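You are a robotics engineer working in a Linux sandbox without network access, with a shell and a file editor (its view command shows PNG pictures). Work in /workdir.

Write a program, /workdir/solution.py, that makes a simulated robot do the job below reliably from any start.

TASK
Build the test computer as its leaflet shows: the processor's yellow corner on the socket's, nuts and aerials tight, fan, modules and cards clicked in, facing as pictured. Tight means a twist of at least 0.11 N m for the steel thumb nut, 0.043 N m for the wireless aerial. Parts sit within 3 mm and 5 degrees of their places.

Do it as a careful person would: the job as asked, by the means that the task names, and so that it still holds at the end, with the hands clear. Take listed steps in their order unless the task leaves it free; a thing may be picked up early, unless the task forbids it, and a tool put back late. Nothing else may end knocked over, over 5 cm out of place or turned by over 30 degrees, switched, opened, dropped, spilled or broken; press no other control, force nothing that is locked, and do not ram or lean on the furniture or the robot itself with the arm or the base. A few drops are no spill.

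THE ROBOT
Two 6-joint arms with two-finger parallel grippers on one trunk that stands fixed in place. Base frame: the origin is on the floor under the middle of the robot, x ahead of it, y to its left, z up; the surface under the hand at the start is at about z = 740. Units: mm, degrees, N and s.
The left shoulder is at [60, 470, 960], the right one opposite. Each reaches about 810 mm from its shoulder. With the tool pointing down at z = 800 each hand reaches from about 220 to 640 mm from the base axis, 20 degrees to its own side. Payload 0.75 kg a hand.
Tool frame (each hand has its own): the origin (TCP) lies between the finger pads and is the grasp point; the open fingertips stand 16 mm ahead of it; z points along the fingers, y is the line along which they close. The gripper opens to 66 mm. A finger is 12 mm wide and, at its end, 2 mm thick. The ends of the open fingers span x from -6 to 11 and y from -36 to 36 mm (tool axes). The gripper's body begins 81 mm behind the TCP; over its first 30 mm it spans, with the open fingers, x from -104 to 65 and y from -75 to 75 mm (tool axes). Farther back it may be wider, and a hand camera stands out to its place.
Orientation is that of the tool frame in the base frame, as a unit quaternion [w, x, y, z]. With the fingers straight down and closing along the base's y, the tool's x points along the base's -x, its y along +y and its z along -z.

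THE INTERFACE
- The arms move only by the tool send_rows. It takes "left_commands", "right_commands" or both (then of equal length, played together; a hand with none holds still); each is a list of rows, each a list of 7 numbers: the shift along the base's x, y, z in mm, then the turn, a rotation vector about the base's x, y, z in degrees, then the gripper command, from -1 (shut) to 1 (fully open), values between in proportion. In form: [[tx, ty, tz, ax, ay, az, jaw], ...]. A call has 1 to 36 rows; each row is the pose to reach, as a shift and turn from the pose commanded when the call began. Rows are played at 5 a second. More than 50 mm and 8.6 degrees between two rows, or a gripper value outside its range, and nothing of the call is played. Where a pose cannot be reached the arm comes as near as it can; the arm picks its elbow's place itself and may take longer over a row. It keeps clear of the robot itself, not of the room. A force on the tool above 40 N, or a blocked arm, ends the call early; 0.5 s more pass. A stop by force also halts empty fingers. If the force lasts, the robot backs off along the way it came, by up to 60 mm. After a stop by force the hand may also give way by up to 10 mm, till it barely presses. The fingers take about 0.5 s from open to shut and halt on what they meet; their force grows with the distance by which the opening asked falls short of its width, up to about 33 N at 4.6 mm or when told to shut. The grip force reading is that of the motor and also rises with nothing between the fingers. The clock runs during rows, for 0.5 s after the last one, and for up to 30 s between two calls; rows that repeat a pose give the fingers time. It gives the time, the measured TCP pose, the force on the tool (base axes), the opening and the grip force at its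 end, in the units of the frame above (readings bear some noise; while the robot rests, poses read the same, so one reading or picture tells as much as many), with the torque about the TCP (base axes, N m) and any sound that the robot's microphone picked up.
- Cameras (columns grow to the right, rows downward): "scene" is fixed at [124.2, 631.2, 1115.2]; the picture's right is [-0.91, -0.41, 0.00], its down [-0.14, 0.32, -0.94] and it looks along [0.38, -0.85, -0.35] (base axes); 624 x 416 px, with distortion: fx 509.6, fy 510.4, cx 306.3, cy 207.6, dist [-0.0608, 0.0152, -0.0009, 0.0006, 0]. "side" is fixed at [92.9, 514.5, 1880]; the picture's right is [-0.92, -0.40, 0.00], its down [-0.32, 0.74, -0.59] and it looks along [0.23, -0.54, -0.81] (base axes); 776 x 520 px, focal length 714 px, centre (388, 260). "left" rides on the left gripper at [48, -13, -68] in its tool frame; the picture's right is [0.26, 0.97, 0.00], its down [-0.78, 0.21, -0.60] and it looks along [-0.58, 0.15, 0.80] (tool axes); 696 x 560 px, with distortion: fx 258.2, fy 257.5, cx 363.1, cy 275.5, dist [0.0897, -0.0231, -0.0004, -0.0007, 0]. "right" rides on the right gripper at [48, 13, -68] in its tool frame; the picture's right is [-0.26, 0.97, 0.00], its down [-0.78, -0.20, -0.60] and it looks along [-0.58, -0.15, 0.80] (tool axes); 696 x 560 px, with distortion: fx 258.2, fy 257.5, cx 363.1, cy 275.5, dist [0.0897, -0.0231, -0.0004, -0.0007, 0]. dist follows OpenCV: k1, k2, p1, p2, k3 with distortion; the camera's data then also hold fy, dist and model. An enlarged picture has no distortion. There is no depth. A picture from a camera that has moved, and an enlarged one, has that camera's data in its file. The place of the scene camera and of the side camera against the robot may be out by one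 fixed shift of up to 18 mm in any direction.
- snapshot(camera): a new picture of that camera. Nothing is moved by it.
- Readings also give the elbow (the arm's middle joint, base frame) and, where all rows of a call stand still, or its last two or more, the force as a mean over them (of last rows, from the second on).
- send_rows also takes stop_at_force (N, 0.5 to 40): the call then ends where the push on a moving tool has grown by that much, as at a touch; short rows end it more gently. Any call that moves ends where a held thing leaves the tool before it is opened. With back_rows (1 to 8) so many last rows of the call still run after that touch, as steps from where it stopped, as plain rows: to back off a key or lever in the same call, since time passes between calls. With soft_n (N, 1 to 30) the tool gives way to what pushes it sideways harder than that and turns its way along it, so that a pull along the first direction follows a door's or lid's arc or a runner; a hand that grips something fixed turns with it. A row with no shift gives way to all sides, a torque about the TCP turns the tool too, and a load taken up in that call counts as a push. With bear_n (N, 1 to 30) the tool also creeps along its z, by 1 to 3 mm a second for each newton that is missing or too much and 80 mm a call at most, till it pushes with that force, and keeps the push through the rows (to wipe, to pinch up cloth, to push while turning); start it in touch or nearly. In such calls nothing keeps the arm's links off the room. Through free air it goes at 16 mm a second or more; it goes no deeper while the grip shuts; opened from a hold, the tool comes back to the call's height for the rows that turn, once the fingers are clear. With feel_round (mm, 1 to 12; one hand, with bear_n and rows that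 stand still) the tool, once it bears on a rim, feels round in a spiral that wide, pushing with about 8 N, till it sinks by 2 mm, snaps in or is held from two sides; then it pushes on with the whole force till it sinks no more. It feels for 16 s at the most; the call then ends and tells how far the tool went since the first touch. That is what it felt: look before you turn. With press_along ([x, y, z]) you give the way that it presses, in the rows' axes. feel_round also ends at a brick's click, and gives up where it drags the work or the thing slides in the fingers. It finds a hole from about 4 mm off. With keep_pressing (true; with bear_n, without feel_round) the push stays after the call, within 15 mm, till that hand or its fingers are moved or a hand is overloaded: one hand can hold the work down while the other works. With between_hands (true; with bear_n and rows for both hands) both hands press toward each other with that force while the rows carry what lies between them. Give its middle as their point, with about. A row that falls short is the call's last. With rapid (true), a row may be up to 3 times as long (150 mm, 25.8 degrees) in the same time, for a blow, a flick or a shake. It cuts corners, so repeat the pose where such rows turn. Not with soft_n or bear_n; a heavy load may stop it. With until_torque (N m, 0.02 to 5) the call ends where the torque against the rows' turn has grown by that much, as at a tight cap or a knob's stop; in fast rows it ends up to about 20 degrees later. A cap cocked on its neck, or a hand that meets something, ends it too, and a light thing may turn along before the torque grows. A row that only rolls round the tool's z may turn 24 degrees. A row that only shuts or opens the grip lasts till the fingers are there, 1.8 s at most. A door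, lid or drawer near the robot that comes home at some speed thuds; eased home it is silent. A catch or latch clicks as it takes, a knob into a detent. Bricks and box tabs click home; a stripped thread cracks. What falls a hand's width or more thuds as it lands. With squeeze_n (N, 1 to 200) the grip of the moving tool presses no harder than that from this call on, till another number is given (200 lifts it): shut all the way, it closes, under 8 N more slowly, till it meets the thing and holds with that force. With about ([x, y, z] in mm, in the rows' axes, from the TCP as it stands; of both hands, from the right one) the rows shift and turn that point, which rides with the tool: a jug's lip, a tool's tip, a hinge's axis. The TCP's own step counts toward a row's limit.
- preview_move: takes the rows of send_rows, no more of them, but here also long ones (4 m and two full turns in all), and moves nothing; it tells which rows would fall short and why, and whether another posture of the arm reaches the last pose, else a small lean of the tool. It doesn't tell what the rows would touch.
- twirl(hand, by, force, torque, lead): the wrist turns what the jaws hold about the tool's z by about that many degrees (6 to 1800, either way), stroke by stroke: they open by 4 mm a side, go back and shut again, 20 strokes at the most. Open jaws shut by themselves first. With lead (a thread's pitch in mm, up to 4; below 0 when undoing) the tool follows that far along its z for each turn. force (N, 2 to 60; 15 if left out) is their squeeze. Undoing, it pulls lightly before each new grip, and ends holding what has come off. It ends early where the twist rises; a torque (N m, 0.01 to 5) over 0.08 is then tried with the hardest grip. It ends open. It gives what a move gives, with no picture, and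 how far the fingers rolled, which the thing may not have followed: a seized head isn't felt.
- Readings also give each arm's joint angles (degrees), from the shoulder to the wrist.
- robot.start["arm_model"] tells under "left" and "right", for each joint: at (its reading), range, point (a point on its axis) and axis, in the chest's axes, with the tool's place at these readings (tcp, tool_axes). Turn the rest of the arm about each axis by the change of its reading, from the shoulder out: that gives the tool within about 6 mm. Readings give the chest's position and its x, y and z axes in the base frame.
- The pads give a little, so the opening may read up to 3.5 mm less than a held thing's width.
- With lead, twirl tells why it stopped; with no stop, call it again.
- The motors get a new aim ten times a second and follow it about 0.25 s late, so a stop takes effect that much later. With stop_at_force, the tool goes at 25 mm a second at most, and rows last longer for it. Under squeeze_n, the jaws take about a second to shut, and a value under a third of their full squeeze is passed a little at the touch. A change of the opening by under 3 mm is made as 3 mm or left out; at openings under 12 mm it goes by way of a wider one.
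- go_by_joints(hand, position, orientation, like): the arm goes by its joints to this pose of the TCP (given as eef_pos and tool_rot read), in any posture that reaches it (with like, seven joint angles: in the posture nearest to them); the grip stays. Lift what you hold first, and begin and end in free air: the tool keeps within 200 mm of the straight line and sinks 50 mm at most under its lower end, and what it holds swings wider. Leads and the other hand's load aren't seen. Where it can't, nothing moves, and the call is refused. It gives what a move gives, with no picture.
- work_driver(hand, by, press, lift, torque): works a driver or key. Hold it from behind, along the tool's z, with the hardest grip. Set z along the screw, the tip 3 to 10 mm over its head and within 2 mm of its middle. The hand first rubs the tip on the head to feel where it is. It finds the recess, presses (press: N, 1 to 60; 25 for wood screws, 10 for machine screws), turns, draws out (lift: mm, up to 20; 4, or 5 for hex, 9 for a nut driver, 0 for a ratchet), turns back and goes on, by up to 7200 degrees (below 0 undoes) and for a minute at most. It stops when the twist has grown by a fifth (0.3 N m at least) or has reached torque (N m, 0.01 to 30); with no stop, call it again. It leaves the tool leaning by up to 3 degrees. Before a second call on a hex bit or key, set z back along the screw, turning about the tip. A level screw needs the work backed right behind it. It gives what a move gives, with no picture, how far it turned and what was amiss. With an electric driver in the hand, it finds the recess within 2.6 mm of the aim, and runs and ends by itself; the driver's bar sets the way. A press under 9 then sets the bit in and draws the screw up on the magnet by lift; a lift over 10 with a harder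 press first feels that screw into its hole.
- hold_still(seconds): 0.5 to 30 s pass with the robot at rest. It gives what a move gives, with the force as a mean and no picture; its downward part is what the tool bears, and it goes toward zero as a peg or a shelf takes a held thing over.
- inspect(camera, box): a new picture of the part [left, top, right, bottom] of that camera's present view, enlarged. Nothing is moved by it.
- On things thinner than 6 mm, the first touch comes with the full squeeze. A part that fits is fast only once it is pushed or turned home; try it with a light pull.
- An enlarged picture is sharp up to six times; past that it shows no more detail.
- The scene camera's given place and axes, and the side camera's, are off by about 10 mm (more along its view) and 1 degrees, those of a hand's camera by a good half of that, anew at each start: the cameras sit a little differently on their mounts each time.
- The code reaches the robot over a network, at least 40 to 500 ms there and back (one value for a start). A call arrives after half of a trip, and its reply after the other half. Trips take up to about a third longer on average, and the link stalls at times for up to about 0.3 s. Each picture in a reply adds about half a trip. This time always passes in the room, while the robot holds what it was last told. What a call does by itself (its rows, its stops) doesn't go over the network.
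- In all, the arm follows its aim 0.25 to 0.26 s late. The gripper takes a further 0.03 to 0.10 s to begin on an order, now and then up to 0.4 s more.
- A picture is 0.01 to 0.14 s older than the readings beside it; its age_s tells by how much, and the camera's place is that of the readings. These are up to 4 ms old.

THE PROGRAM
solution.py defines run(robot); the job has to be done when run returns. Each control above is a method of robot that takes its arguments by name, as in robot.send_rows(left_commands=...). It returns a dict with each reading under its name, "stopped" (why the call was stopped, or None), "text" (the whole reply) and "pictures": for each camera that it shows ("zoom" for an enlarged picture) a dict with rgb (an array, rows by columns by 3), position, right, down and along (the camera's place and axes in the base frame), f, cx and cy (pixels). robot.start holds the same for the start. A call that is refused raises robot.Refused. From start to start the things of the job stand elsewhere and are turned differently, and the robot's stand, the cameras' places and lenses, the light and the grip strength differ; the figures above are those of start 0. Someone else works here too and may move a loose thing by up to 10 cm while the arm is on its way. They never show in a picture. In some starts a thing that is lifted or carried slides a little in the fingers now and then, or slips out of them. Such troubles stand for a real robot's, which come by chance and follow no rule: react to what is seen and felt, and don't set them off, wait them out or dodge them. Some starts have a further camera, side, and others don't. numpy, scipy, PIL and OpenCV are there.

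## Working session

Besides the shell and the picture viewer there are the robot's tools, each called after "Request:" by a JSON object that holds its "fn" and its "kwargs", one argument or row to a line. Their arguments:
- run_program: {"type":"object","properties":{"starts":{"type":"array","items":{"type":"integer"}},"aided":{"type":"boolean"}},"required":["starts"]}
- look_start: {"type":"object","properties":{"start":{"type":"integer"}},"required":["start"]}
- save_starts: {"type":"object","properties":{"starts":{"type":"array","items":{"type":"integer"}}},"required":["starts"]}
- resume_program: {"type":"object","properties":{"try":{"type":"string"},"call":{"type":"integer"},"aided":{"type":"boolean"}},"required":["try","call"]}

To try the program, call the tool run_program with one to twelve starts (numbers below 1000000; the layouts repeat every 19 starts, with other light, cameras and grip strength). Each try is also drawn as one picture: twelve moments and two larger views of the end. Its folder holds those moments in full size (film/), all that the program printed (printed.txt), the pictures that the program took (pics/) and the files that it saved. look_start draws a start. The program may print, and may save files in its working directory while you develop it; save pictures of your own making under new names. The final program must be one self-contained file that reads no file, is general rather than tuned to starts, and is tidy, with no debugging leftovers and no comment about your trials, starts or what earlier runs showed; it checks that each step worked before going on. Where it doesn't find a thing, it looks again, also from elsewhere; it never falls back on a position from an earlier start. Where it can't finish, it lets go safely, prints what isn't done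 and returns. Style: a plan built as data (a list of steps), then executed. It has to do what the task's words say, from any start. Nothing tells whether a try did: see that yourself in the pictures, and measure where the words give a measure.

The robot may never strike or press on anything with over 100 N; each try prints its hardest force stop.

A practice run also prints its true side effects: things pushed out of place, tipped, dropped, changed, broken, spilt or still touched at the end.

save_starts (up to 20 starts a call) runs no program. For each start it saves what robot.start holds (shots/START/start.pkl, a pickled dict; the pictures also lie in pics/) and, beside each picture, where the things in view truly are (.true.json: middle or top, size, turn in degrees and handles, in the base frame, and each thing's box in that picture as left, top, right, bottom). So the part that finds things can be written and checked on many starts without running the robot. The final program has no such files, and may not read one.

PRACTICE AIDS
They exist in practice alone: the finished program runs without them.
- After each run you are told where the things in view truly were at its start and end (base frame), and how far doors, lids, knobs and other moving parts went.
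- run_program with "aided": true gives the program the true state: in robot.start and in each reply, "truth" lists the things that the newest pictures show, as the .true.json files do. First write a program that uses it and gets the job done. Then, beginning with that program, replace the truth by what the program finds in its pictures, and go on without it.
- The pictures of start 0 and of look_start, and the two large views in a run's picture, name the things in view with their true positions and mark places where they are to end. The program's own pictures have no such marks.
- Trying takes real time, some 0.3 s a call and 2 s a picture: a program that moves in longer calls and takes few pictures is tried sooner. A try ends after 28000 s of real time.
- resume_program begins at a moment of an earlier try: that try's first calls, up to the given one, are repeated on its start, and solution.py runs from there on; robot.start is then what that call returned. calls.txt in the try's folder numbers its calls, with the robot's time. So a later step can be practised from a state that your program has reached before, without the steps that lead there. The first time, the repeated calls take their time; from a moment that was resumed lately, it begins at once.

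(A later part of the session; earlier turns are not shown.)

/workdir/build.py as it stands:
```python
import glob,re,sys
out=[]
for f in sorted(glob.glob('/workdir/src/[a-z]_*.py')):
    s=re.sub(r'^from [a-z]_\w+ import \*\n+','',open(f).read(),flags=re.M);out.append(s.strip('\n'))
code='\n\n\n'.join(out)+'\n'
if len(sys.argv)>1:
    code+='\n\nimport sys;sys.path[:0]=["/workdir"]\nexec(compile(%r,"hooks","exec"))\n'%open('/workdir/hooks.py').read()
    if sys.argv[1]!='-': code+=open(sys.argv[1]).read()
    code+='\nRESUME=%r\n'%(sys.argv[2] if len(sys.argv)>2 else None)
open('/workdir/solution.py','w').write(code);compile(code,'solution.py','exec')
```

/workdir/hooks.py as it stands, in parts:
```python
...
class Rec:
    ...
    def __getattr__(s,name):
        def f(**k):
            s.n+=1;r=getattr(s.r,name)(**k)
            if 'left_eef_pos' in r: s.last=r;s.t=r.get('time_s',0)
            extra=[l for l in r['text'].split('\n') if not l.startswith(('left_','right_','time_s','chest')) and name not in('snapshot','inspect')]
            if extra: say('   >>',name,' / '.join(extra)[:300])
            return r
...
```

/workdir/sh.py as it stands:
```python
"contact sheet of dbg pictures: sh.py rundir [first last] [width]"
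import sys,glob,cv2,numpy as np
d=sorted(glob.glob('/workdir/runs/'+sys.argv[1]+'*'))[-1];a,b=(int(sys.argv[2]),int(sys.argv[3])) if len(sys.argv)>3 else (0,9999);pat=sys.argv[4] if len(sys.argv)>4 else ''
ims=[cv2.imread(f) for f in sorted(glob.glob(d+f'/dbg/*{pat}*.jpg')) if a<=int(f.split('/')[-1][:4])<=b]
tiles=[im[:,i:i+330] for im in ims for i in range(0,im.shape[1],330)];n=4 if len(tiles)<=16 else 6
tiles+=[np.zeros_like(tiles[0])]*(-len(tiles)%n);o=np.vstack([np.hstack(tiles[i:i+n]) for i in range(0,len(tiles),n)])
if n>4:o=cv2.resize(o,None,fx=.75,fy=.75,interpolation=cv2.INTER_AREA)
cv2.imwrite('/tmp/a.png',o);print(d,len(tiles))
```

```bash
cd /workdir && sed -i "s/not l.startswith(('left_','right_','time_s','chest'))/not l.startswith(('left_','right_','time_s','chest')) and 'joints allow' not in l/" hooks.py; sed 's/right joints allow a turn about the tool.s z of: \[[^]]*\]//; s/left joints allow a turn about the tool.s z of: \[[^]]*\]//' runs/020_start0/log.txt | grep -v 'send_rows *$' | head -64; ./py sh.py 020_start0 0 150
```

```text
[60]   coarse thumb nut 0.30
[66]   find memory stick 0.60 [  54.79 -184.87   32.46] tilt 1.0 moved 0.8 0
[66]   plan memory stick right set in 0.0s 0.1
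[75]   take memory stick right tilt 1 open 27 sup 0.65 refit [ 0.19  0.42  0.2   0.41  0.83 -0.11] gap 5.8/7.0 miss [ 0.58 -0.22  0.3   0.15 -0.01  0.16]
[77]   measure memory stick sup 0.64 gap 5.8 change [-2.04  0.08 -0.41  0.   -0.88  0.16] doubt [0.7]
[77]   plan memory stick right set in 0.0s 0.0
[80]   measure memory stick sup 0.69 gap 5.8 change [ 1.14 -0.01  3.95 -1.01 -3.5  -0.57] doubt [0.15]
[82]   measure memory stick sup 0.64 gap 5.8 change [ 0.47  0.44 -3.91  1.32  3.37  0.64] doubt [0.15, 0.15]
[82]   own vs both [-2.08 -0.23  3.88 -1.34  3.36 -0.63]
[85]   at entry [ 0.71  0.53  0.4   0.01  0.14 -0.04] F [1.01 0.53 1.68] T [-0.15  0.08  0.03]
[86]   lowered [ 1.37  0.11  3.92  0.12  0.02 -0.15] F [-1.71 -1.09  7.06] T [-0.18 -0.11 -0.01]
[87]   push 3 [ 0.69  0.04  2.32  0.01  0.14 -0.14] F [-4.71 -3.34 11.36] T [ 0.01  0.04 -0.02] gap 5.8
[88]   push 6 [ 0.56 -0.12  2.22 -0.1   0.03 -0.14] F [-2.47 -1.84 14.03] T [ 0.09  0.15 -0.05] gap 5.8
[89]   push 10 [ 0.56 -0.28  2.12 -0.21  0.03 -0.14] F [-4.43 -2.72 18.18] T [ 0.07  0.04 -0.03] gap 5.8
[90]   push 15 [ 0.46 -0.49  1.42 -0.21  0.03 -0.02] F [ 1.79  1.28 22.4 ] T [-0.1   0.31 -0.04] gap 5.8
[91]   push 20 [ 0.42 -0.59  0.43 -0.21 -0.09  0.1 ] F [-0.54  0.4  27.25] T [ 0.11  0.13 -0.09] gap 5.8
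[92]   push 25 [ 0.38 -0.76 -1.07 -0.33 -0.2   0.22] F [ 2.52  2.89 30.65] T [-0.04  0.27 -0.11] gap 5.8
[97]   peek after 0.34 [ 0.4  -0.4   0.38  0.15 -0.26  0.29]
[103]   find orange module 0.39 [  10.12 -294.3    37.37] tilt 0.1 moved 0.8 1
[103]   plan orange module right set in 0.0s 0.0
[113]   take orange module right tilt 1 open 29 sup 0.70 refit [ 0.66 -0.23  0.58 -0.15 -1.02 -1.04] gap 7.8/9.0 miss [-0.31 -0.05 -1.18 -0.26  0.13 -0.03]
[116]   measure orange module sup 0.66 gap 7.8 change [ 0.07  0.08 -0.99  0.86 -0.34  0.72] doubt [0.7]
[116]   plan orange module right set in 0.0s 0.0
[120]   measure orange module sup 0.63 gap 7.8 change [-1.04  0.37  1.62 -0.08  2.53  0.25] doubt [0.15]
[122]   measure orange module sup 0.61 gap 7.8 change [ 0.72 -0.05 -0.73 -0.11 -0.92  0.89] doubt [0.15, 0.15]
[122]   own vs both [-0.32 -0.03  0.75  0.11 -0.91 -0.9 ]
[125]   at entry [ 0.62 -0.26  1.64 -0.14  0.01 -0.02] F [0.86 0.59 2.31] T [-0.03  0.13 -0.02]
[126]   lowered [ 1.17  0.68  4.57 -0.13 -0.1  -0.01] F [ 0.16 -0.76  6.43] T [-0.11  0.18 -0.04]
[127]   push 3 [ 1.54  0.65  4.17 -0.02 -0.21  0.11] F [-0.33 -0.52 14.54] T [-0.05  0.09 -0.05] gap 7.8
[128]   push 6 [ 1.5   0.83  3.88  0.1  -0.33 -0.01] F [ 1.19  0.57 15.97] T [-0.09  0.09  0.04] gap 7.8
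[129]   push 10 [ 0.7   0.62  1.99 -0.12 -0.32 -0.  ] F [-1.23 -0.57 17.86] T [ 0.03  0.04 -0.07] gap 7.8
[130]    >> send_rows  / heard: snap
[130]   push 15 [-0.44  0.45 -1.11 -0.23 -0.1   0.  ] F [ 3.68  2.75 17.38] T [ 0.01  0.15 -0.01] gap 7.8
[131]   push 20 [-0.74  0.24 -1.2  -0.23 -0.1   0.12] F [ 3.96  2.75 22.02] T [ 0.05 -0.03 -0.06] gap 7.8
[132]   push 25 [-1.14  0.04 -1.   -0.23 -0.1   0.12] F [ 4.89  3.53 28.33] T [-0.03  0.11 -0.01] gap 7.8
[137]   peek after 0.73 [-0.28 -0.41  0.32 -2.99  0.22  0.7 ]
[143]   find sound card 0.57 [-124.25 -251.64   40.58] tilt 0.0 moved 1.4 0
[143]   plan sound card right set in 0.0s 0.1
[153]   take sound card right tilt 0 open 29 sup 0.72 refit [-0.03  0.21  0.07  0.03 -0.51 -0.34] gap 7.8/9.0 miss [-0.5  -0.05 -0.83 -0.37 -0.   -0.2 ]
[156]   measure sound card sup 0.64 gap 7.8 change [-0.4  -0.03 -1.12  0.4  -0.78 -0.25] doubt [0.7]
[156]   plan sound card right set in 0.0s 0.0
[161]   measure sound card sup 0.63 gap 7.8 change [ 0.6  -0.14  0.2  -0.24  0.17  0.26] doubt [0.15]
[163]   measure sound card sup 0.60 gap 7.8 change [-0.33 -0.04  0.83 -0.02 -0.03  0.03] doubt [0.15, 0.7]
[163]   own vs both [ 0.02  0.33 -0.84  0.03  0.01 -0.04]
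[166]   at entry [ 0.08 -0.65 -0.3  -0.29  0.12 -0.21] F [-0.24 -0.99  1.22] T [-0.1   0.05  0.03]
[167]   lowered [-0.69  0.51  4.71 -0.2   0.04 -0.12] F [-1.85 -2.57 10.02] T [-0.17  0.17 -0.01]
[168]    >> send_rows  / heard: snap
[168]   push 3 [-0.86  0.38  0.93  0.04 -0.04 -0.19] F [-1.84 -2.49  8.38] T [ 0.12 -0.08  0.03] gap 7.8
[169]   push 6 [-0.96  0.28  0.43  0.04 -0.04 -0.19] F [ 0.7   0.36 13.19] T [-0.16  0.14 -0.03] gap 7.8
[170]   push 10 [-1.21  0.01  0.43 -0.2   0.04 -0.19] F [-2.62 -4.04 15.32] T [ 0.14 -0.15  0.04] gap 7.8
[171]   push 15 [-1.26 -0.04  0.42 -0.12  0.12 -0.19] F [-0.43 -0.61 21.65] T [-0.22  0.07  0.04] gap 7.8
[172]   push 20 [-1.26 -0.14  0.22 -0.12  0.12 -0.19] F [-0.25 -0.45 26.97] T [-0.07 -0.09  0.  ] gap 7.8
[173]   push 25 [-1.36 -0.34  0.02 -0.12  0.12 -0.19] F [ 1.29  1.15 33.03] T [-0.26  0.08  0.01] gap 7.8
[178]   peek after 0.58 [-1.04 -0.71 -0.38 -0.07  0.61 -0.59]
/workdir/runs/020_start0 18
```

View /tmp/a.png

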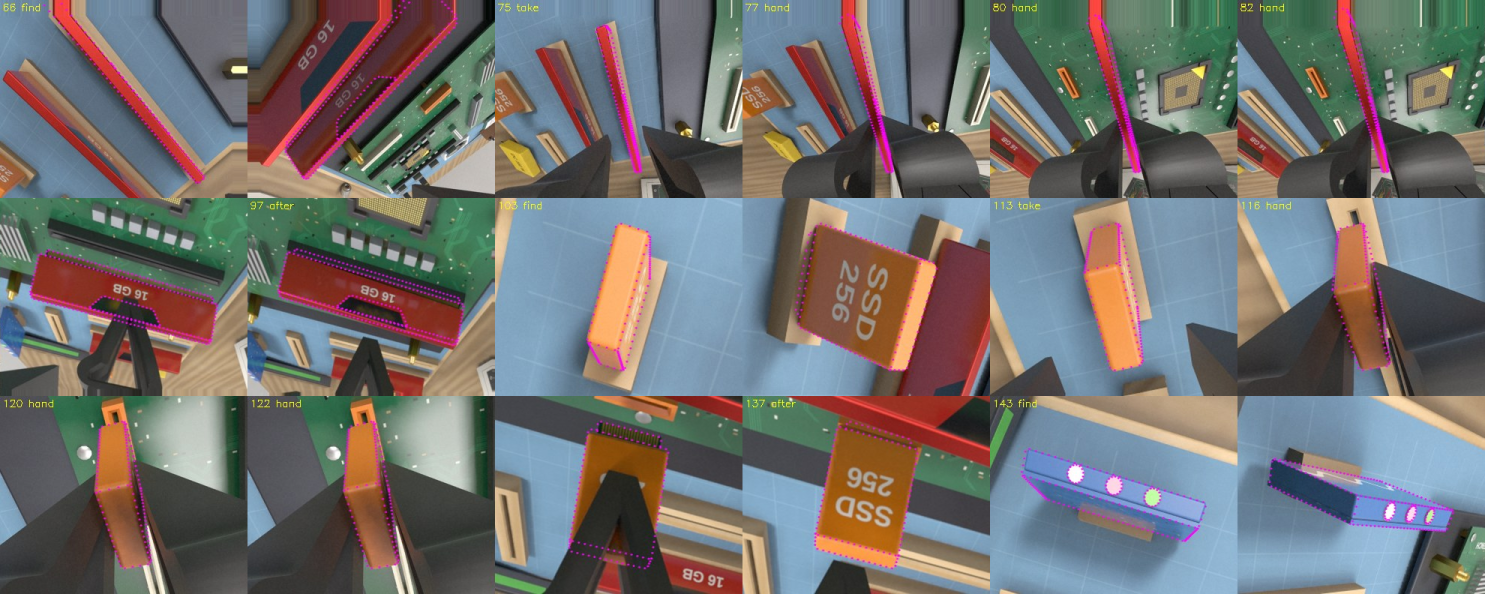

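```bash
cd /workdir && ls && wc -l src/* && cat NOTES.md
```

```text
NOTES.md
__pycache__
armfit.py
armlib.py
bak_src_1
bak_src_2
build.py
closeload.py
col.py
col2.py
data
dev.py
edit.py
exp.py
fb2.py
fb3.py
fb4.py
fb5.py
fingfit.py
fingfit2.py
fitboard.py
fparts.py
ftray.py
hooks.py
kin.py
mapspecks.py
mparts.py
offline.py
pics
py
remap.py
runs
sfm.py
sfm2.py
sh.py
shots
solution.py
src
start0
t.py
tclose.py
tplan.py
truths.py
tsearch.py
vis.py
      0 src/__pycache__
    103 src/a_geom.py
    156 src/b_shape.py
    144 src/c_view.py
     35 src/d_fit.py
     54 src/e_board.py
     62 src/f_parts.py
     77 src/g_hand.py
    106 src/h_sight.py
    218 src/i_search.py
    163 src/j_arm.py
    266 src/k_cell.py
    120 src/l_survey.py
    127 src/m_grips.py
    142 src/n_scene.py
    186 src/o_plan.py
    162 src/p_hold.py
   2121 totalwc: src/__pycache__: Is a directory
```

```bash
cd /workdir && cat src/a_geom.py src/j_arm.py src/k_cell.py
```

```text
import contextlib
import copy
import itertools

import cv2
import numpy as np
from scipy.linalg import block_diag
from scipy.spatial import cKDTree
from scipy.spatial.distance import cdist
from scipy.spatial.transform import Rotation

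norm = np.linalg.norm


# ---------------------------------------------------------------- geometry

def turn(vector):
    """Rotation matrix of a rotation vector in degrees."""
    return cv2.Rodrigues(np.radians(np.asarray(vector, float)))[0]


def turn_of(matrix):
    """Rotation vector in degrees of the rotation in a matrix or pose."""
    return np.degrees(cv2.Rodrigues(np.ascontiguousarray(matrix[:3, :3]))[0].ravel())


def rx(angle):
    return turn([angle, 0, 0])


def ry(angle):
    return turn([0, angle, 0])


def rz(angle):
    return turn([0, 0, angle])


def pose(place=(0, 0, 0), rotation=None):
    result = np.eye(4)
    result[:3, 3] = place
    if rotation is not None:
        result[:3, :3] = rotation
    return result


def inverse(frame):
    return pose(-frame[:3, :3].T @ frame[:3, 3], frame[:3, :3].T)


def carry(frame, points):
    """Points given in a frame, in that frame's parent."""
    return np.asarray(points, float) @ frame[:3, :3].T + frame[:3, 3]


def shifted(frame, shift):
    return pose(frame[:3, 3] + shift, frame[:3, :3])


def nudged(frame, step):
    """The frame shifted by step[:3] and turned by step[3:] about its own origin, in its parent's axes."""
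    return pose(frame[:3, 3] + step[:3], turn(step[3:]) @ frame[:3, :3])


def offset(start, end):
    """The step by which nudged() takes one frame to the other."""
    return np.r_[end[:3, 3] - start[:3, 3], turn_of(end[:3, :3] @ start[:3, :3].T)]


def apart(one, other):
    """Distance and angle between two frames."""
    step = offset(one, other)
    return norm(step[:3]), norm(step[3:])


def unit(vectors):
    vectors = np.asarray(vectors, float)
    return vectors / np.maximum(norm(vectors, axis=-1, keepdims=True), 1e-9)


def square(matrix):
    """The rotation nearest to a matrix."""
    u, _, v = np.linalg.svd(matrix)
    return u @ v


def carry_balls(frames, balls):
    """Balls given in one or many frames, in the world."""
    middles = balls[:, :3] @ np.swapaxes(frames[..., :3, :3], -1, -2) + frames[..., None, :3, 3]
    return np.concatenate([middles, np.broadcast_to(balls[:, 3:], (*middles.shape[:-1], 1))], -1)


def between(start, end, count):
    """Poses evenly along the straight way from one pose to another, the last included."""
    step = offset(start, end)
    return [nudged(start, step * share) for share in np.arange(1, count + 1) / count]


def facing(direction, roll=0):
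    """Orientation of a tool that points in a direction, its camera toward the robot's back and then rolled."""
    tip = np.cross([0, 0, -1.0], direction)
    angle = np.degrees(np.arctan2(norm(tip), -direction[2]))
    return turn(unit(tip) * angle) @ rz(roll) @ ry(180)
from i_search import *


# ---------------------------------------------------------------- the arms

OFFSET, HAND = 59.55, 199.74
LIMITS = np.array([(-120, 120), (-70, 68.5), (23, 158), (-165, 165), (14, 121), (-165, 165)], float)
STIFFNESS = np.radians([60, 290, 220, 10, 37, 10])     # N m per degree
CALIBRATION_SPREAD = np.r_[[60] * 3, 1, 1, 20, [2] * 6, [0.2] * 3, [0.7] * 3, [0.15] * 3]


def chain(sign, joints):
    """The tool's pose in the robot's base frame, with a point on each joint's axis and those axes."""
    rotation, place = np.eye(3), np.array([60, -470 * sign, 960.0])
    points, axes = [], []
    for index, link in enumerate(((0, 0, 0), (OFFSET, 0, 300), (0, 0, 300), (0, 0, 0), (0, 0, 0), (0, 0, HAND))):
        axis = np.array((0, 1.0, 0) if index in (1, 2, 4) else (0, 0, sign))
        points.append(place)
        axes.append(rotation @ axis)
        rotation = rotation @ turn(axis * joints[index])
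        place = place + rotation @ link
    return pose(place, rotation), np.array(points), np.array(axes)


def unchain(sign, frames):
    """Joint angles for one or many tool poses in the robot's base frame; not a number where out of reach."""
    wrist = frames[..., :3, 3] - HAND * frames[..., :3, 2] - [60, -470 * sign, 960]
    upper, span = np.hypot(OFFSET, 300), norm(wrist, axis=-1)
    span = np.where((span < upper + 300) & (span > 10), span, np.nan)
    swing, bend = np.arctan2(wrist[..., 1], wrist[..., 0]), np.arctan2(OFFSET, 300)
    shoulder = np.arccos(wrist[..., 2] / span) - np.arccos((upper ** 2 + span ** 2 - 9e4) / (2 * upper * span)) - bend
    elbow = np.pi - np.arccos((upper ** 2 + 9e4 - span ** 2) / (600 * upper)) + bend
    cos, sin, pitch = np.cos(swing)[..., None], np.sin(swing)[..., None], (shoulder + elbow)[..., None]
    ahead, y = cos * frames[..., 0, :3] + sin * frames[..., 1, :3], cos * frames[..., 1, :3] - sin * frames[..., 0, :3]
    x = np.cos(pitch) * ahead - np.sin(pitch) * frames[..., 2, :3]
    z = np.sin(pitch) * ahead + np.cos(pitch) * frames[..., 2, :3]
    return np.degrees(np.stack([sign * swing, shoulder, elbow, sign * np.arctan2(y[..., 2], x[..., 2]),
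                                np.arccos(np.clip(z[..., 2], -1, 1)), sign * np.arctan2(z[..., 1], -z[..., 0])], -1))


def torques(points, axes, place, force):
    """The joint torques (N m) that a force at a place makes."""
    return (np.cross(place - points, force) * axes).sum(1) / 1000


def weight_torques(sign, joints):
    """The torques that the arm's own weight makes."""
    tool, points, axes = chain(sign, joints)
    links = ((7.85, (points[1] + points[2]) / 2, 2), (8.83, (points[2] + points[3]) / 2, 3),
             (8.83, points[3] + 100 * tool[:3, 2], 6))
    return sum(torques(points, axes, place, (0, 0, -weight)) * (np.arange(6) < count) for weight, place, count in links)


class Arm:
    """One arm: what it reads, what it was told, and how its readings relate to the world."""

    def __init__(self, side, reply):
        self.side, self.sign = side, 1 if side == "right" else -1
        s = self.sign
        self.mount = pose((48, 13 * s, -68), square(np.array(
            [(-0.2578 * s, 0.9662, 0), (-0.7749, -0.2066 * s, -0.5974), (-0.5772, -0.1542 * s, 0.8019)]).T))
        self.mount = nudged(self.mount, np.array([-0.4, -0.42 * s, 0.15, -0.01 * s, 0.045, -0.1 * s]))
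        self.eye, self.mat = self.mount, None
        self.rough_base, self.errors, self.sightings = pose((0, 0, -TABLE)), np.zeros(21), []
        self.local = np.eye(4)      # what the last picture showed to be amiss just here
        self.held, self.in_hand, self.grip, self.width, self.jaw = None, None, None, 0.0, OPEN
        self.rest = np.array([5, -32, 118, 0, 85, 5.0])
        self.note(reply)
        self.start_afresh()

    def start_afresh(self):
        """Takes the pose that is read for the one that was asked."""
        self.aim, self.lean, self.trim = self.read, np.zeros(6), np.zeros(6)
        self.command = chain(self.sign, self.read + self.lag(self.read, self.lean))[0]

    def note(self, reply):
        w, x, y, z = reply[self.side + "_tool_rot"]
        frame = pose(reply[self.side + "_eef_pos"], Rotation.from_quat([x, y, z, w]).as_matrix())
        self.read = unchain(self.sign, frame)
        self.gap = reply[self.side + "_finger_gap"]

    @property
    def base(self):
        return self.local @ nudged(self.rough_base, self.errors[:6])

    @property
    def shoulder(self):
        return carry(self.base, [60, -470 * self.sign, 960])

    def bend(self, read):
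        """By how much the joints truly differ from their readings."""
        load = weight_torques(self.sign, read)
        return self.errors[6:12] + np.insert(self.errors[12:15], [0, 2, 3], 0) * load

    def tool_at(self, read):
        return self.base @ chain(self.sign, read + self.bend(read))[0] @ nudged(np.eye(4), self.errors[15:])

    @property
    def tool(self):
        return self.tool_at(self.read)

    def true_joints(self, frames):
        return unchain(self.sign, inverse(self.base) @ frames @ inverse(nudged(np.eye(4), self.errors[15:])))

    def margin(self, frames):
        """How many degrees the joints stay within their limits at one or many poses."""
        joints, errors = self.true_joints(frames), self.errors[6:12]
        low, high = LIMITS[:, 0] + np.maximum(errors, 0), LIMITS[:, 1] + np.minimum(errors, 0)
        return np.nan_to_num(np.minimum(joints - low, high - joints).min(-1), nan=-99)

    def read_for(self, frame):
        joints = self.true_joints(frame)
        return joints - self.bend(joints - self.errors[6:12]) if np.isfinite(joints).all() else joints

    def lag(self, read, lean):
        """How far the command has to lead each joint, against its sag and its friction on the side it leans to."""
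        load = weight_torques(self.sign, read)
        friction = np.array([0.08, 0.085 * abs(load[1]), 0.25, 0.04, 0.08, 0.04])
        return load * [0, -0.15, -0.085, -0.5, -0.37, 0] + lean * friction

    def correction(self, miss):
        """The change of the joints that makes up for a small miss, sparing those that have much friction."""
        tool, points, axes = chain(self.sign, self.read)
        slopes = np.c_[np.radians(np.cross(axes, tool[:3, 3] - points)), axes].T
        back = self.base[:3, :3].T
        weight = slopes.T @ trust(0.2, 0.4)
        return np.linalg.solve(weight @ slopes + np.diag(np.array([0.2, 0.4, 0.2, 1, 1, 1]) ** -2.0),
                               weight @ np.r_[back @ miss[:3], back @ miss[3:]])

    def learn(self, read, apparent, information):
        """Fits the arm's errors to all sightings of the mainboard, given where it has just seemed to lie."""
        tool = inverse(apparent) @ self.tool_at(read)
        about_tool = np.eye(6)
        about_tool[:3, 3:] = np.radians(np.cross(tool[:3, 3], np.eye(3))).T
        scatter = np.linalg.inv(information) + about_tool @ np.linalg.inv(trust(0.35, 0.06)) @ about_tool.T
        self.sightings.append((read, tool, np.linalg.inv(scatter)))
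        for _ in range(3 if len(self.sightings) < 4 else 1):
            belief = np.diag(CALIBRATION_SPREAD ** -2.0)
            pull = -belief @ self.errors
            for joints, seen, weight in self.sightings[:12] + self.sightings[12:][-30:]:
                slopes, miss = self._slopes(joints), offset(np.eye(4), self.tool_at(joints) @ inverse(seen))
                weight = weight / (1 + (len(self.sightings) > 3) * miss @ weight @ miss / 60)
                belief += slopes.T @ weight @ slopes
                pull -= slopes.T @ weight @ miss
            self.errors = self.errors + np.linalg.solve(belief, pull)

    def _slopes(self, read):
        """How the tool moves, as a shift and turn about the world's origin, with each of the errors."""
        base, load = self.base, weight_torques(self.sign, read)
        tool, points, axes = chain(self.sign, read + self.bend(read))
        tool, axes = base @ tool, axes @ base[:3, :3].T

        def turning(places, about):
            return np.c_[np.radians(np.cross(places, about)), about]
        joints = turning(carry(base, points), axes)
        return np.vstack([np.eye(3, 6), turning(base[:3, 3], np.eye(3)), joints, (joints * load[:, None])[[1, 2, 4]],
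                          np.c_[tool[:3, :3].T, np.zeros((3, 3))], turning(tool[:3, 3], tool[:3, :3].T)]).T

    def link_balls(self, read):
        """Balls along the upper arm and the forearm."""
        points = carry(self.base, chain(self.sign, read + self.errors[6:12])[1])
        return np.c_[np.vstack([np.linspace(points[1], points[2], 6), np.linspace(points[2], points[3], 7)[1:]]),
                     np.full(12, 45)]
from j_arm import *


# ---------------------------------------------------------------- moving among the things

class Setback(Exception):
    """A step did not go as planned; the message says how."""


class NoWay(Setback):
    """An arm cannot get to a pose through free air."""


class Thing:
    """Something on the table, with its pose where that is known."""

    def __init__(self, name, shape, frame=None, kind=None, veil=0.0):
        self.name, self.shape, self.frame, self.kind, self.veil = name, shape, frame, kind, veil
        self.holder, self.fitted = None, False

    @property
    def middle(self):
        return carry(self.frame, self.shape.middle)


def ball_gap(balls, others):
    """The least distance from each set of balls to some other balls."""
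    flat = balls.reshape(-1, 4)
    gaps = [(cdist(flat[first:first + 8000, :3], others[:, :3]) - others[:, 3]).min(1) for first in range(0, len(flat), 8000)]
    return (np.concatenate(gaps).reshape(balls.shape[:-1]) - balls[..., 3]).min(-1)


class Cell:
    """The robot and what it knows of the table."""

    def __init__(self, robot):
        self.robot = robot
        self.arms = [Arm(side, robot.start) for side in ("left", "right")]
        self.things, self.heard = [], ""

    def other(self, arm):
        return self.arms[1 - self.arms.index(arm)]

    def call(self, control, **arguments):
        reply = getattr(self.robot, control)(**arguments)
        for arm in self.arms:
            arm.note(reply)
            if arm.held and arm.held.holder is arm:
                arm.held.frame = arm.tool @ arm.in_hand
        self.heard += reply["text"]
        return reply

    def room(self, balls, skip=()):
        """How far each ball is from the table and from the things that lie on it, up to 30 mm."""
        flat = balls.reshape(-1, 4)
        room = np.minimum(flat[:, 2] - flat[:, 3], 30)
        for thing in self.things:
            if thing.frame is None or thing in skip or any(arm.held is thing for arm in self.arms):
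                continue
            shape = thing.shape
            top = carry(thing.frame, shape.corners)[:, 2].max()
            near = np.nonzero(flat[:, 2] - flat[:, 3] - top < room)[0]
            local = carry(inverse(thing.frame), flat[near, :3])
            close = norm(local - np.clip(local, shape.low, shape.high), axis=1) - flat[near, 3] < room[near]
            near, local = near[close], local[close]
            for part in range(0, len(near), 8000):
                some = near[part:part + 8000]
                room[some] = np.minimum(room[some], depth_in(shape.solids, local[part:part + 8000]).min(1) - flat[some, 3])
        return room.reshape(balls.shape[:-1])

    def load_balls(self, arm, gap=None):
        """Balls that fill a gripper and what it holds, in its tool frame."""
        balls = hand_balls(arm.sign, arm.gap if gap is None else gap)
        return np.vstack([balls, carry_balls(arm.in_hand, arm.held.shape.balls)]) if arm.held else balls

    def arm_balls(self, arm, with_load=True):
        balls = self.load_balls(arm) if with_load else hand_balls(arm.sign, arm.gap)
        return np.vstack([carry_balls(arm.tool, balls), arm.link_balls(arm.read)])

    def send(self, arm, reads, gaps=None, loads=None, relax=False, **options):
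        """Plays joint readings to be reached, one a row, with the jaws' openings and the joint torques to push with.

        With relax, the command ends in the middle of the joints' friction, where they do not creep.
        """
        poses = []
        for index, read in enumerate(reads):
            arm.lean = np.clip(arm.lean + (read - arm.aim) / 0.08, -1, 1)
            arm.trim = arm.trim * np.exp(-np.abs(read - arm.aim).max() / 25)
            arm.aim = read
            aim = read + arm.lag(read, arm.lean) + arm.trim + (0 if loads is None else loads[index] / STIFFNESS)
            poses.append(chain(arm.sign, aim)[0])
        if relax:
            arm.lean = arm.lean * 0.0
            poses.append(chain(arm.sign, arm.aim + arm.lag(arm.aim, arm.lean) + arm.trim)[0])
        gaps = [arm.jaw] * len(poses) if gaps is None else gaps
        rows, last = [], arm.command
        for frame, gap in zip(poses, gaps):
            distance, angle = apart(last, frame)
            rows += [(step, gap) for step in between(last, frame, int(max(distance / 48, angle / 8.3)) + 1)]
            last = frame
        while rows:
            count = next((index for index, (frame, _) in enumerate(rows[:36]) if apart(arm.command, frame)[1] > 160), 36)
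            batch, rows = rows[:count], rows[count:]
            commands = [[*offset(arm.command, frame), float(np.clip(gap / 33 - 1, -1, 1))] for frame, gap in batch]
            reply = self.call("send_rows", **{arm.side + "_commands": commands}, **options)
            arm.command, arm.jaw = batch[-1]
            if reply["stopped"]:
                arm.start_afresh()
                raise Setback(f"the {arm.side} arm was stopped: {reply['stopped']}")
        return reply

    def line(self, arm, frame, pace=12, **options):
        """Moves the tool straight to a pose, by so many millimetres a row."""
        start = arm.tool_at(arm.aim)
        distance, angle = apart(start, frame)
        reads = [arm.read_for(step) for step in between(start, frame, int(max(distance, 4 * angle) / pace) + 1)]
        if not np.isfinite(reads).all():
            raise Setback(f"the {arm.side} arm does not reach")
        return self.send(arm, reads + reads[-1:] * 2, **options)

    def trim(self, arm, share=0.6):
        """Corrects the commands to come by a share of how far the tool now is from its aim."""
        change = share * arm.correction(offset(arm.tool, arm.tool_at(arm.aim)))
        arm.lean = np.where(np.abs(change) > 0.15, np.sign(change), arm.lean)
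        arm.trim = np.clip(arm.trim + change, -1.5, 1.5)

    def close_in(self, arm, frame, direction, stops=(9, 4), relax=False):
        """Comes to a pose along a direction, stopping short of it to make up for the arm's sag and friction."""
        for short in stops:
            self.line(arm, shifted(frame, -short * np.asarray(direction)), 7)
            self.trim(arm)
        return self.line(arm, frame, 5, relax=relax)

    def way_room(self, arm, start, end):
        """The room along a way that is straight in the joints, less what a moving arm needs."""
        count = int(np.abs((end - start) * [1, 1, 0.8, 0.4, 0.4, 0.3]).max() / 1.5) + 2
        reads = np.linspace(start, end, count)
        base, bend = arm.base, arm.bend((start + end) / 2)
        tools = np.array([base @ chain(arm.sign, read + bend)[0] for read in reads])
        balls = carry_balls(tools, self.load_balls(arm))
        room = self.room(balls).min(1)
        links = np.array([arm.link_balls(read) for read in reads[::3]])
        others = self.arm_balls(self.other(arm))
        others = others[others[:, 3] > 4]
        room = np.minimum(room, ball_gap(balls[:, balls[0, :, 3] > 4], others) - 5)
        room[::3] = np.minimum(room[::3], ball_gap(links, others) - 5)
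        return room, np.minimum(norm(tools[:, :3, 3] - tools[0, :3, 3], axis=1),
                                norm(tools[:, :3, 3] - tools[-1, :3, 3], axis=1))

    def way_is_free(self, arm, start, end):
        room, from_ends = self.way_room(arm, start, end)
        return (room > np.minimum(min(room[0], room[-1]) - 1.5 + 0.25 * from_ends, 16)).all()

    def raised(self, arm, read, height):
        """The posture that lifts the tool by a height, drawn toward the shoulder as far as its reach needs."""
        tool = arm.tool_at(read)
        inward = unit((arm.shoulder - tool[:3, 3]) * [1, 1, 0])
        for draw in (0, 20, 50, 100):
            frame = shifted(tool, draw * inward + [0, 0, height])
            if arm.margin(frame) > -4:
                return arm.read_for(frame)
        return read - np.array([0, 0.12, 0, 0, 0, 0]) * height

    def route(self, arm, goal):
        """Postures by which an arm gets to a posture without touching anything, or None."""
        known = {}

        def free(start, end):
            key = start.tobytes() + end.tobytes()
            if key not in known:
                known[key] = self.way_is_free(arm, start, end)
            return known[key]
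        heights = sorted(itertools.product((0, 40, 90, 160), repeat=2), key=sum)
        for by_way_of in ([], [arm.rest]):
            for up, down in heights:
                way = ([arm.aim] + [self.raised(arm, arm.aim, up)] * (up > 0) + by_way_of
                       + [self.raised(arm, goal, down)] * (down > 0) + [goal])
                if all(free(start, end) for start, end in zip(way, way[1:])):
                    return way
        return None

    def go(self, arm, goal):
        """Takes an arm to a posture through free air, moving the other arm aside if need be."""
        way = self.route(arm, goal) if np.isfinite(goal).all() else None
        other = self.other(arm)
        if way is None and not other.held and np.abs(other.read - other.rest).max() > 5:
            self.follow(other, self.route(other, other.rest))
            way = self.route(arm, goal) if np.isfinite(goal).all() else None
        self.follow(arm, way)

    def follow(self, arm, way):
        if way is None:
            raise NoWay(f"no free way for the {arm.side} arm")
        reads, arm.local = [], np.eye(4)
        for start, end in zip(way, way[1:]):
            sweep = np.abs((end - start) * [10, 10, 8, 5, 5, 4.5]).max()
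            count = int(sweep / (26 if arm.held else 36)) + 2
            share = np.arange(1, count + 1) / count
            reads += list(start + np.outer(share - 0.09 * np.sin(2 * np.pi * share), end - start))
        self.send(arm, reads + reads[-1:] * 2, relax=True)

    def travel(self, arm, frame):
        self.go(arm, arm.read_for(frame))

    def press(self, arm, frame, point, forces, **options):
        """Goes to a pose and pushes there with one force after the other, at a point of the world."""
        read = arm.read_for(frame)
        _, points, axes = chain(arm.sign, read)
        loads = [torques(points, axes, carry(inverse(arm.base), point), force @ arm.base[:3, :3]) for force in np.array(forces, float)]
        return self.send(arm, list(np.linspace(arm.aim, read, len(loads) + 1)[1:]), loads=loads, **options)

    def jaws(self, arm, gap, **options):
        """Opens or shuts a gripper where it stands."""
        commands = [[0.0] * 6 + [float(np.clip(gap / 33 - 1, -1, 1))]] * 2
        arm.jaw = gap
        return self.call("send_rows", **{arm.side + "_commands": commands}, **options)

    # ------------------------------------------------------------ looking

    def view_of(self, arm, picture):
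        """A hand camera's picture, placed in the world, and the joint readings that it was taken at."""
        camera = pose(picture["position"], square(np.stack([picture[axis] for axis in ("right", "down", "along")], 1)))
        read = unchain(arm.sign, camera @ inverse(arm.mount))
        view = View(picture, arm.tool_at(read) @ arm.eye)
        view.arm, view.read, view.picture, view.mat = arm, read, picture, arm.mat
        mask_fingers(view, arm.tool_at(read), arm.gap)
        other = self.other(arm)
        balls = np.vstack([carry_balls(other.tool, BODY_BALLS), other.link_balls(other.read)])
        for *middle, radius in carry_balls(inverse(view.camera), balls):
            if middle[2] > 0.5 * norm(middle):
                cv2.circle(view.free, view.pixels(np.array(middle)).astype(int).tolist(),
                           int(view.focal[0] * radius / middle[2]), 0, -1)
        mask_fingers(view, other.tool, other.gap, 1.5)
        return view

    def look(self, arm, doubt=(2, 0.3)):
        """Takes a picture; where the mainboard shows in it, the arm's errors are learnt from that."""
        arm.local = np.eye(4)
        view = self.view_of(arm, self.robot.snapshot(camera=arm.side)["pictures"][arm.side])
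        found = board_by_specks(view, *doubt, tries=int(20 + 60 * doubt[1]))
        view.anchored = found is not None and found[1] >= 14
        view.doubt = 0.15 if view.anchored else 0.7
        if view.anchored:
            arm.learn(view.read, found[0], found[2])
            view.camera = inverse(found[0]) @ view.camera
            arm.local = view.camera @ inverse(arm.tool_at(view.read) @ arm.eye)
        return view

    def zoom(self, view, points, margin=8):
        """Adds to a view that was just taken an enlarged picture of some points, where that shows more."""
        pixels = view.project(points)
        low, high = np.maximum(pixels.min(0) - margin, 0), np.minimum(pixels.max(0) + margin, view.size - 1)
        share = max(((high - low) / view.size).max(), 1 / 6)
        if (high <= low).any() or share > 0.6:
            return view
        half = share * (view.size - 1) / 2
        middle = np.clip((low + high) / 2, half, view.size - 1 - half)
        corners = np.r_[middle - half, middle + half].round().astype(int).tolist()
        picture = self.robot.inspect(camera=view.arm.side, box=corners)["pictures"]["zoom"]
        scale = 0.5 if share < 0.3 else 0.75
        view.close = self.view_of(view.arm, dict(
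            picture, rgb=cv2.resize(picture["rgb"], None, fx=scale, fy=scale, interpolation=cv2.INTER_AREA),
            f=picture["f"] * scale, fy=picture.get("fy", picture["f"]) * scale,
            cx=(picture["cx"] + 0.5) * scale - 0.5, cy=(picture["cy"] + 0.5) * scale - 0.5))
        view.close.doubt = view.doubt
        return view
```

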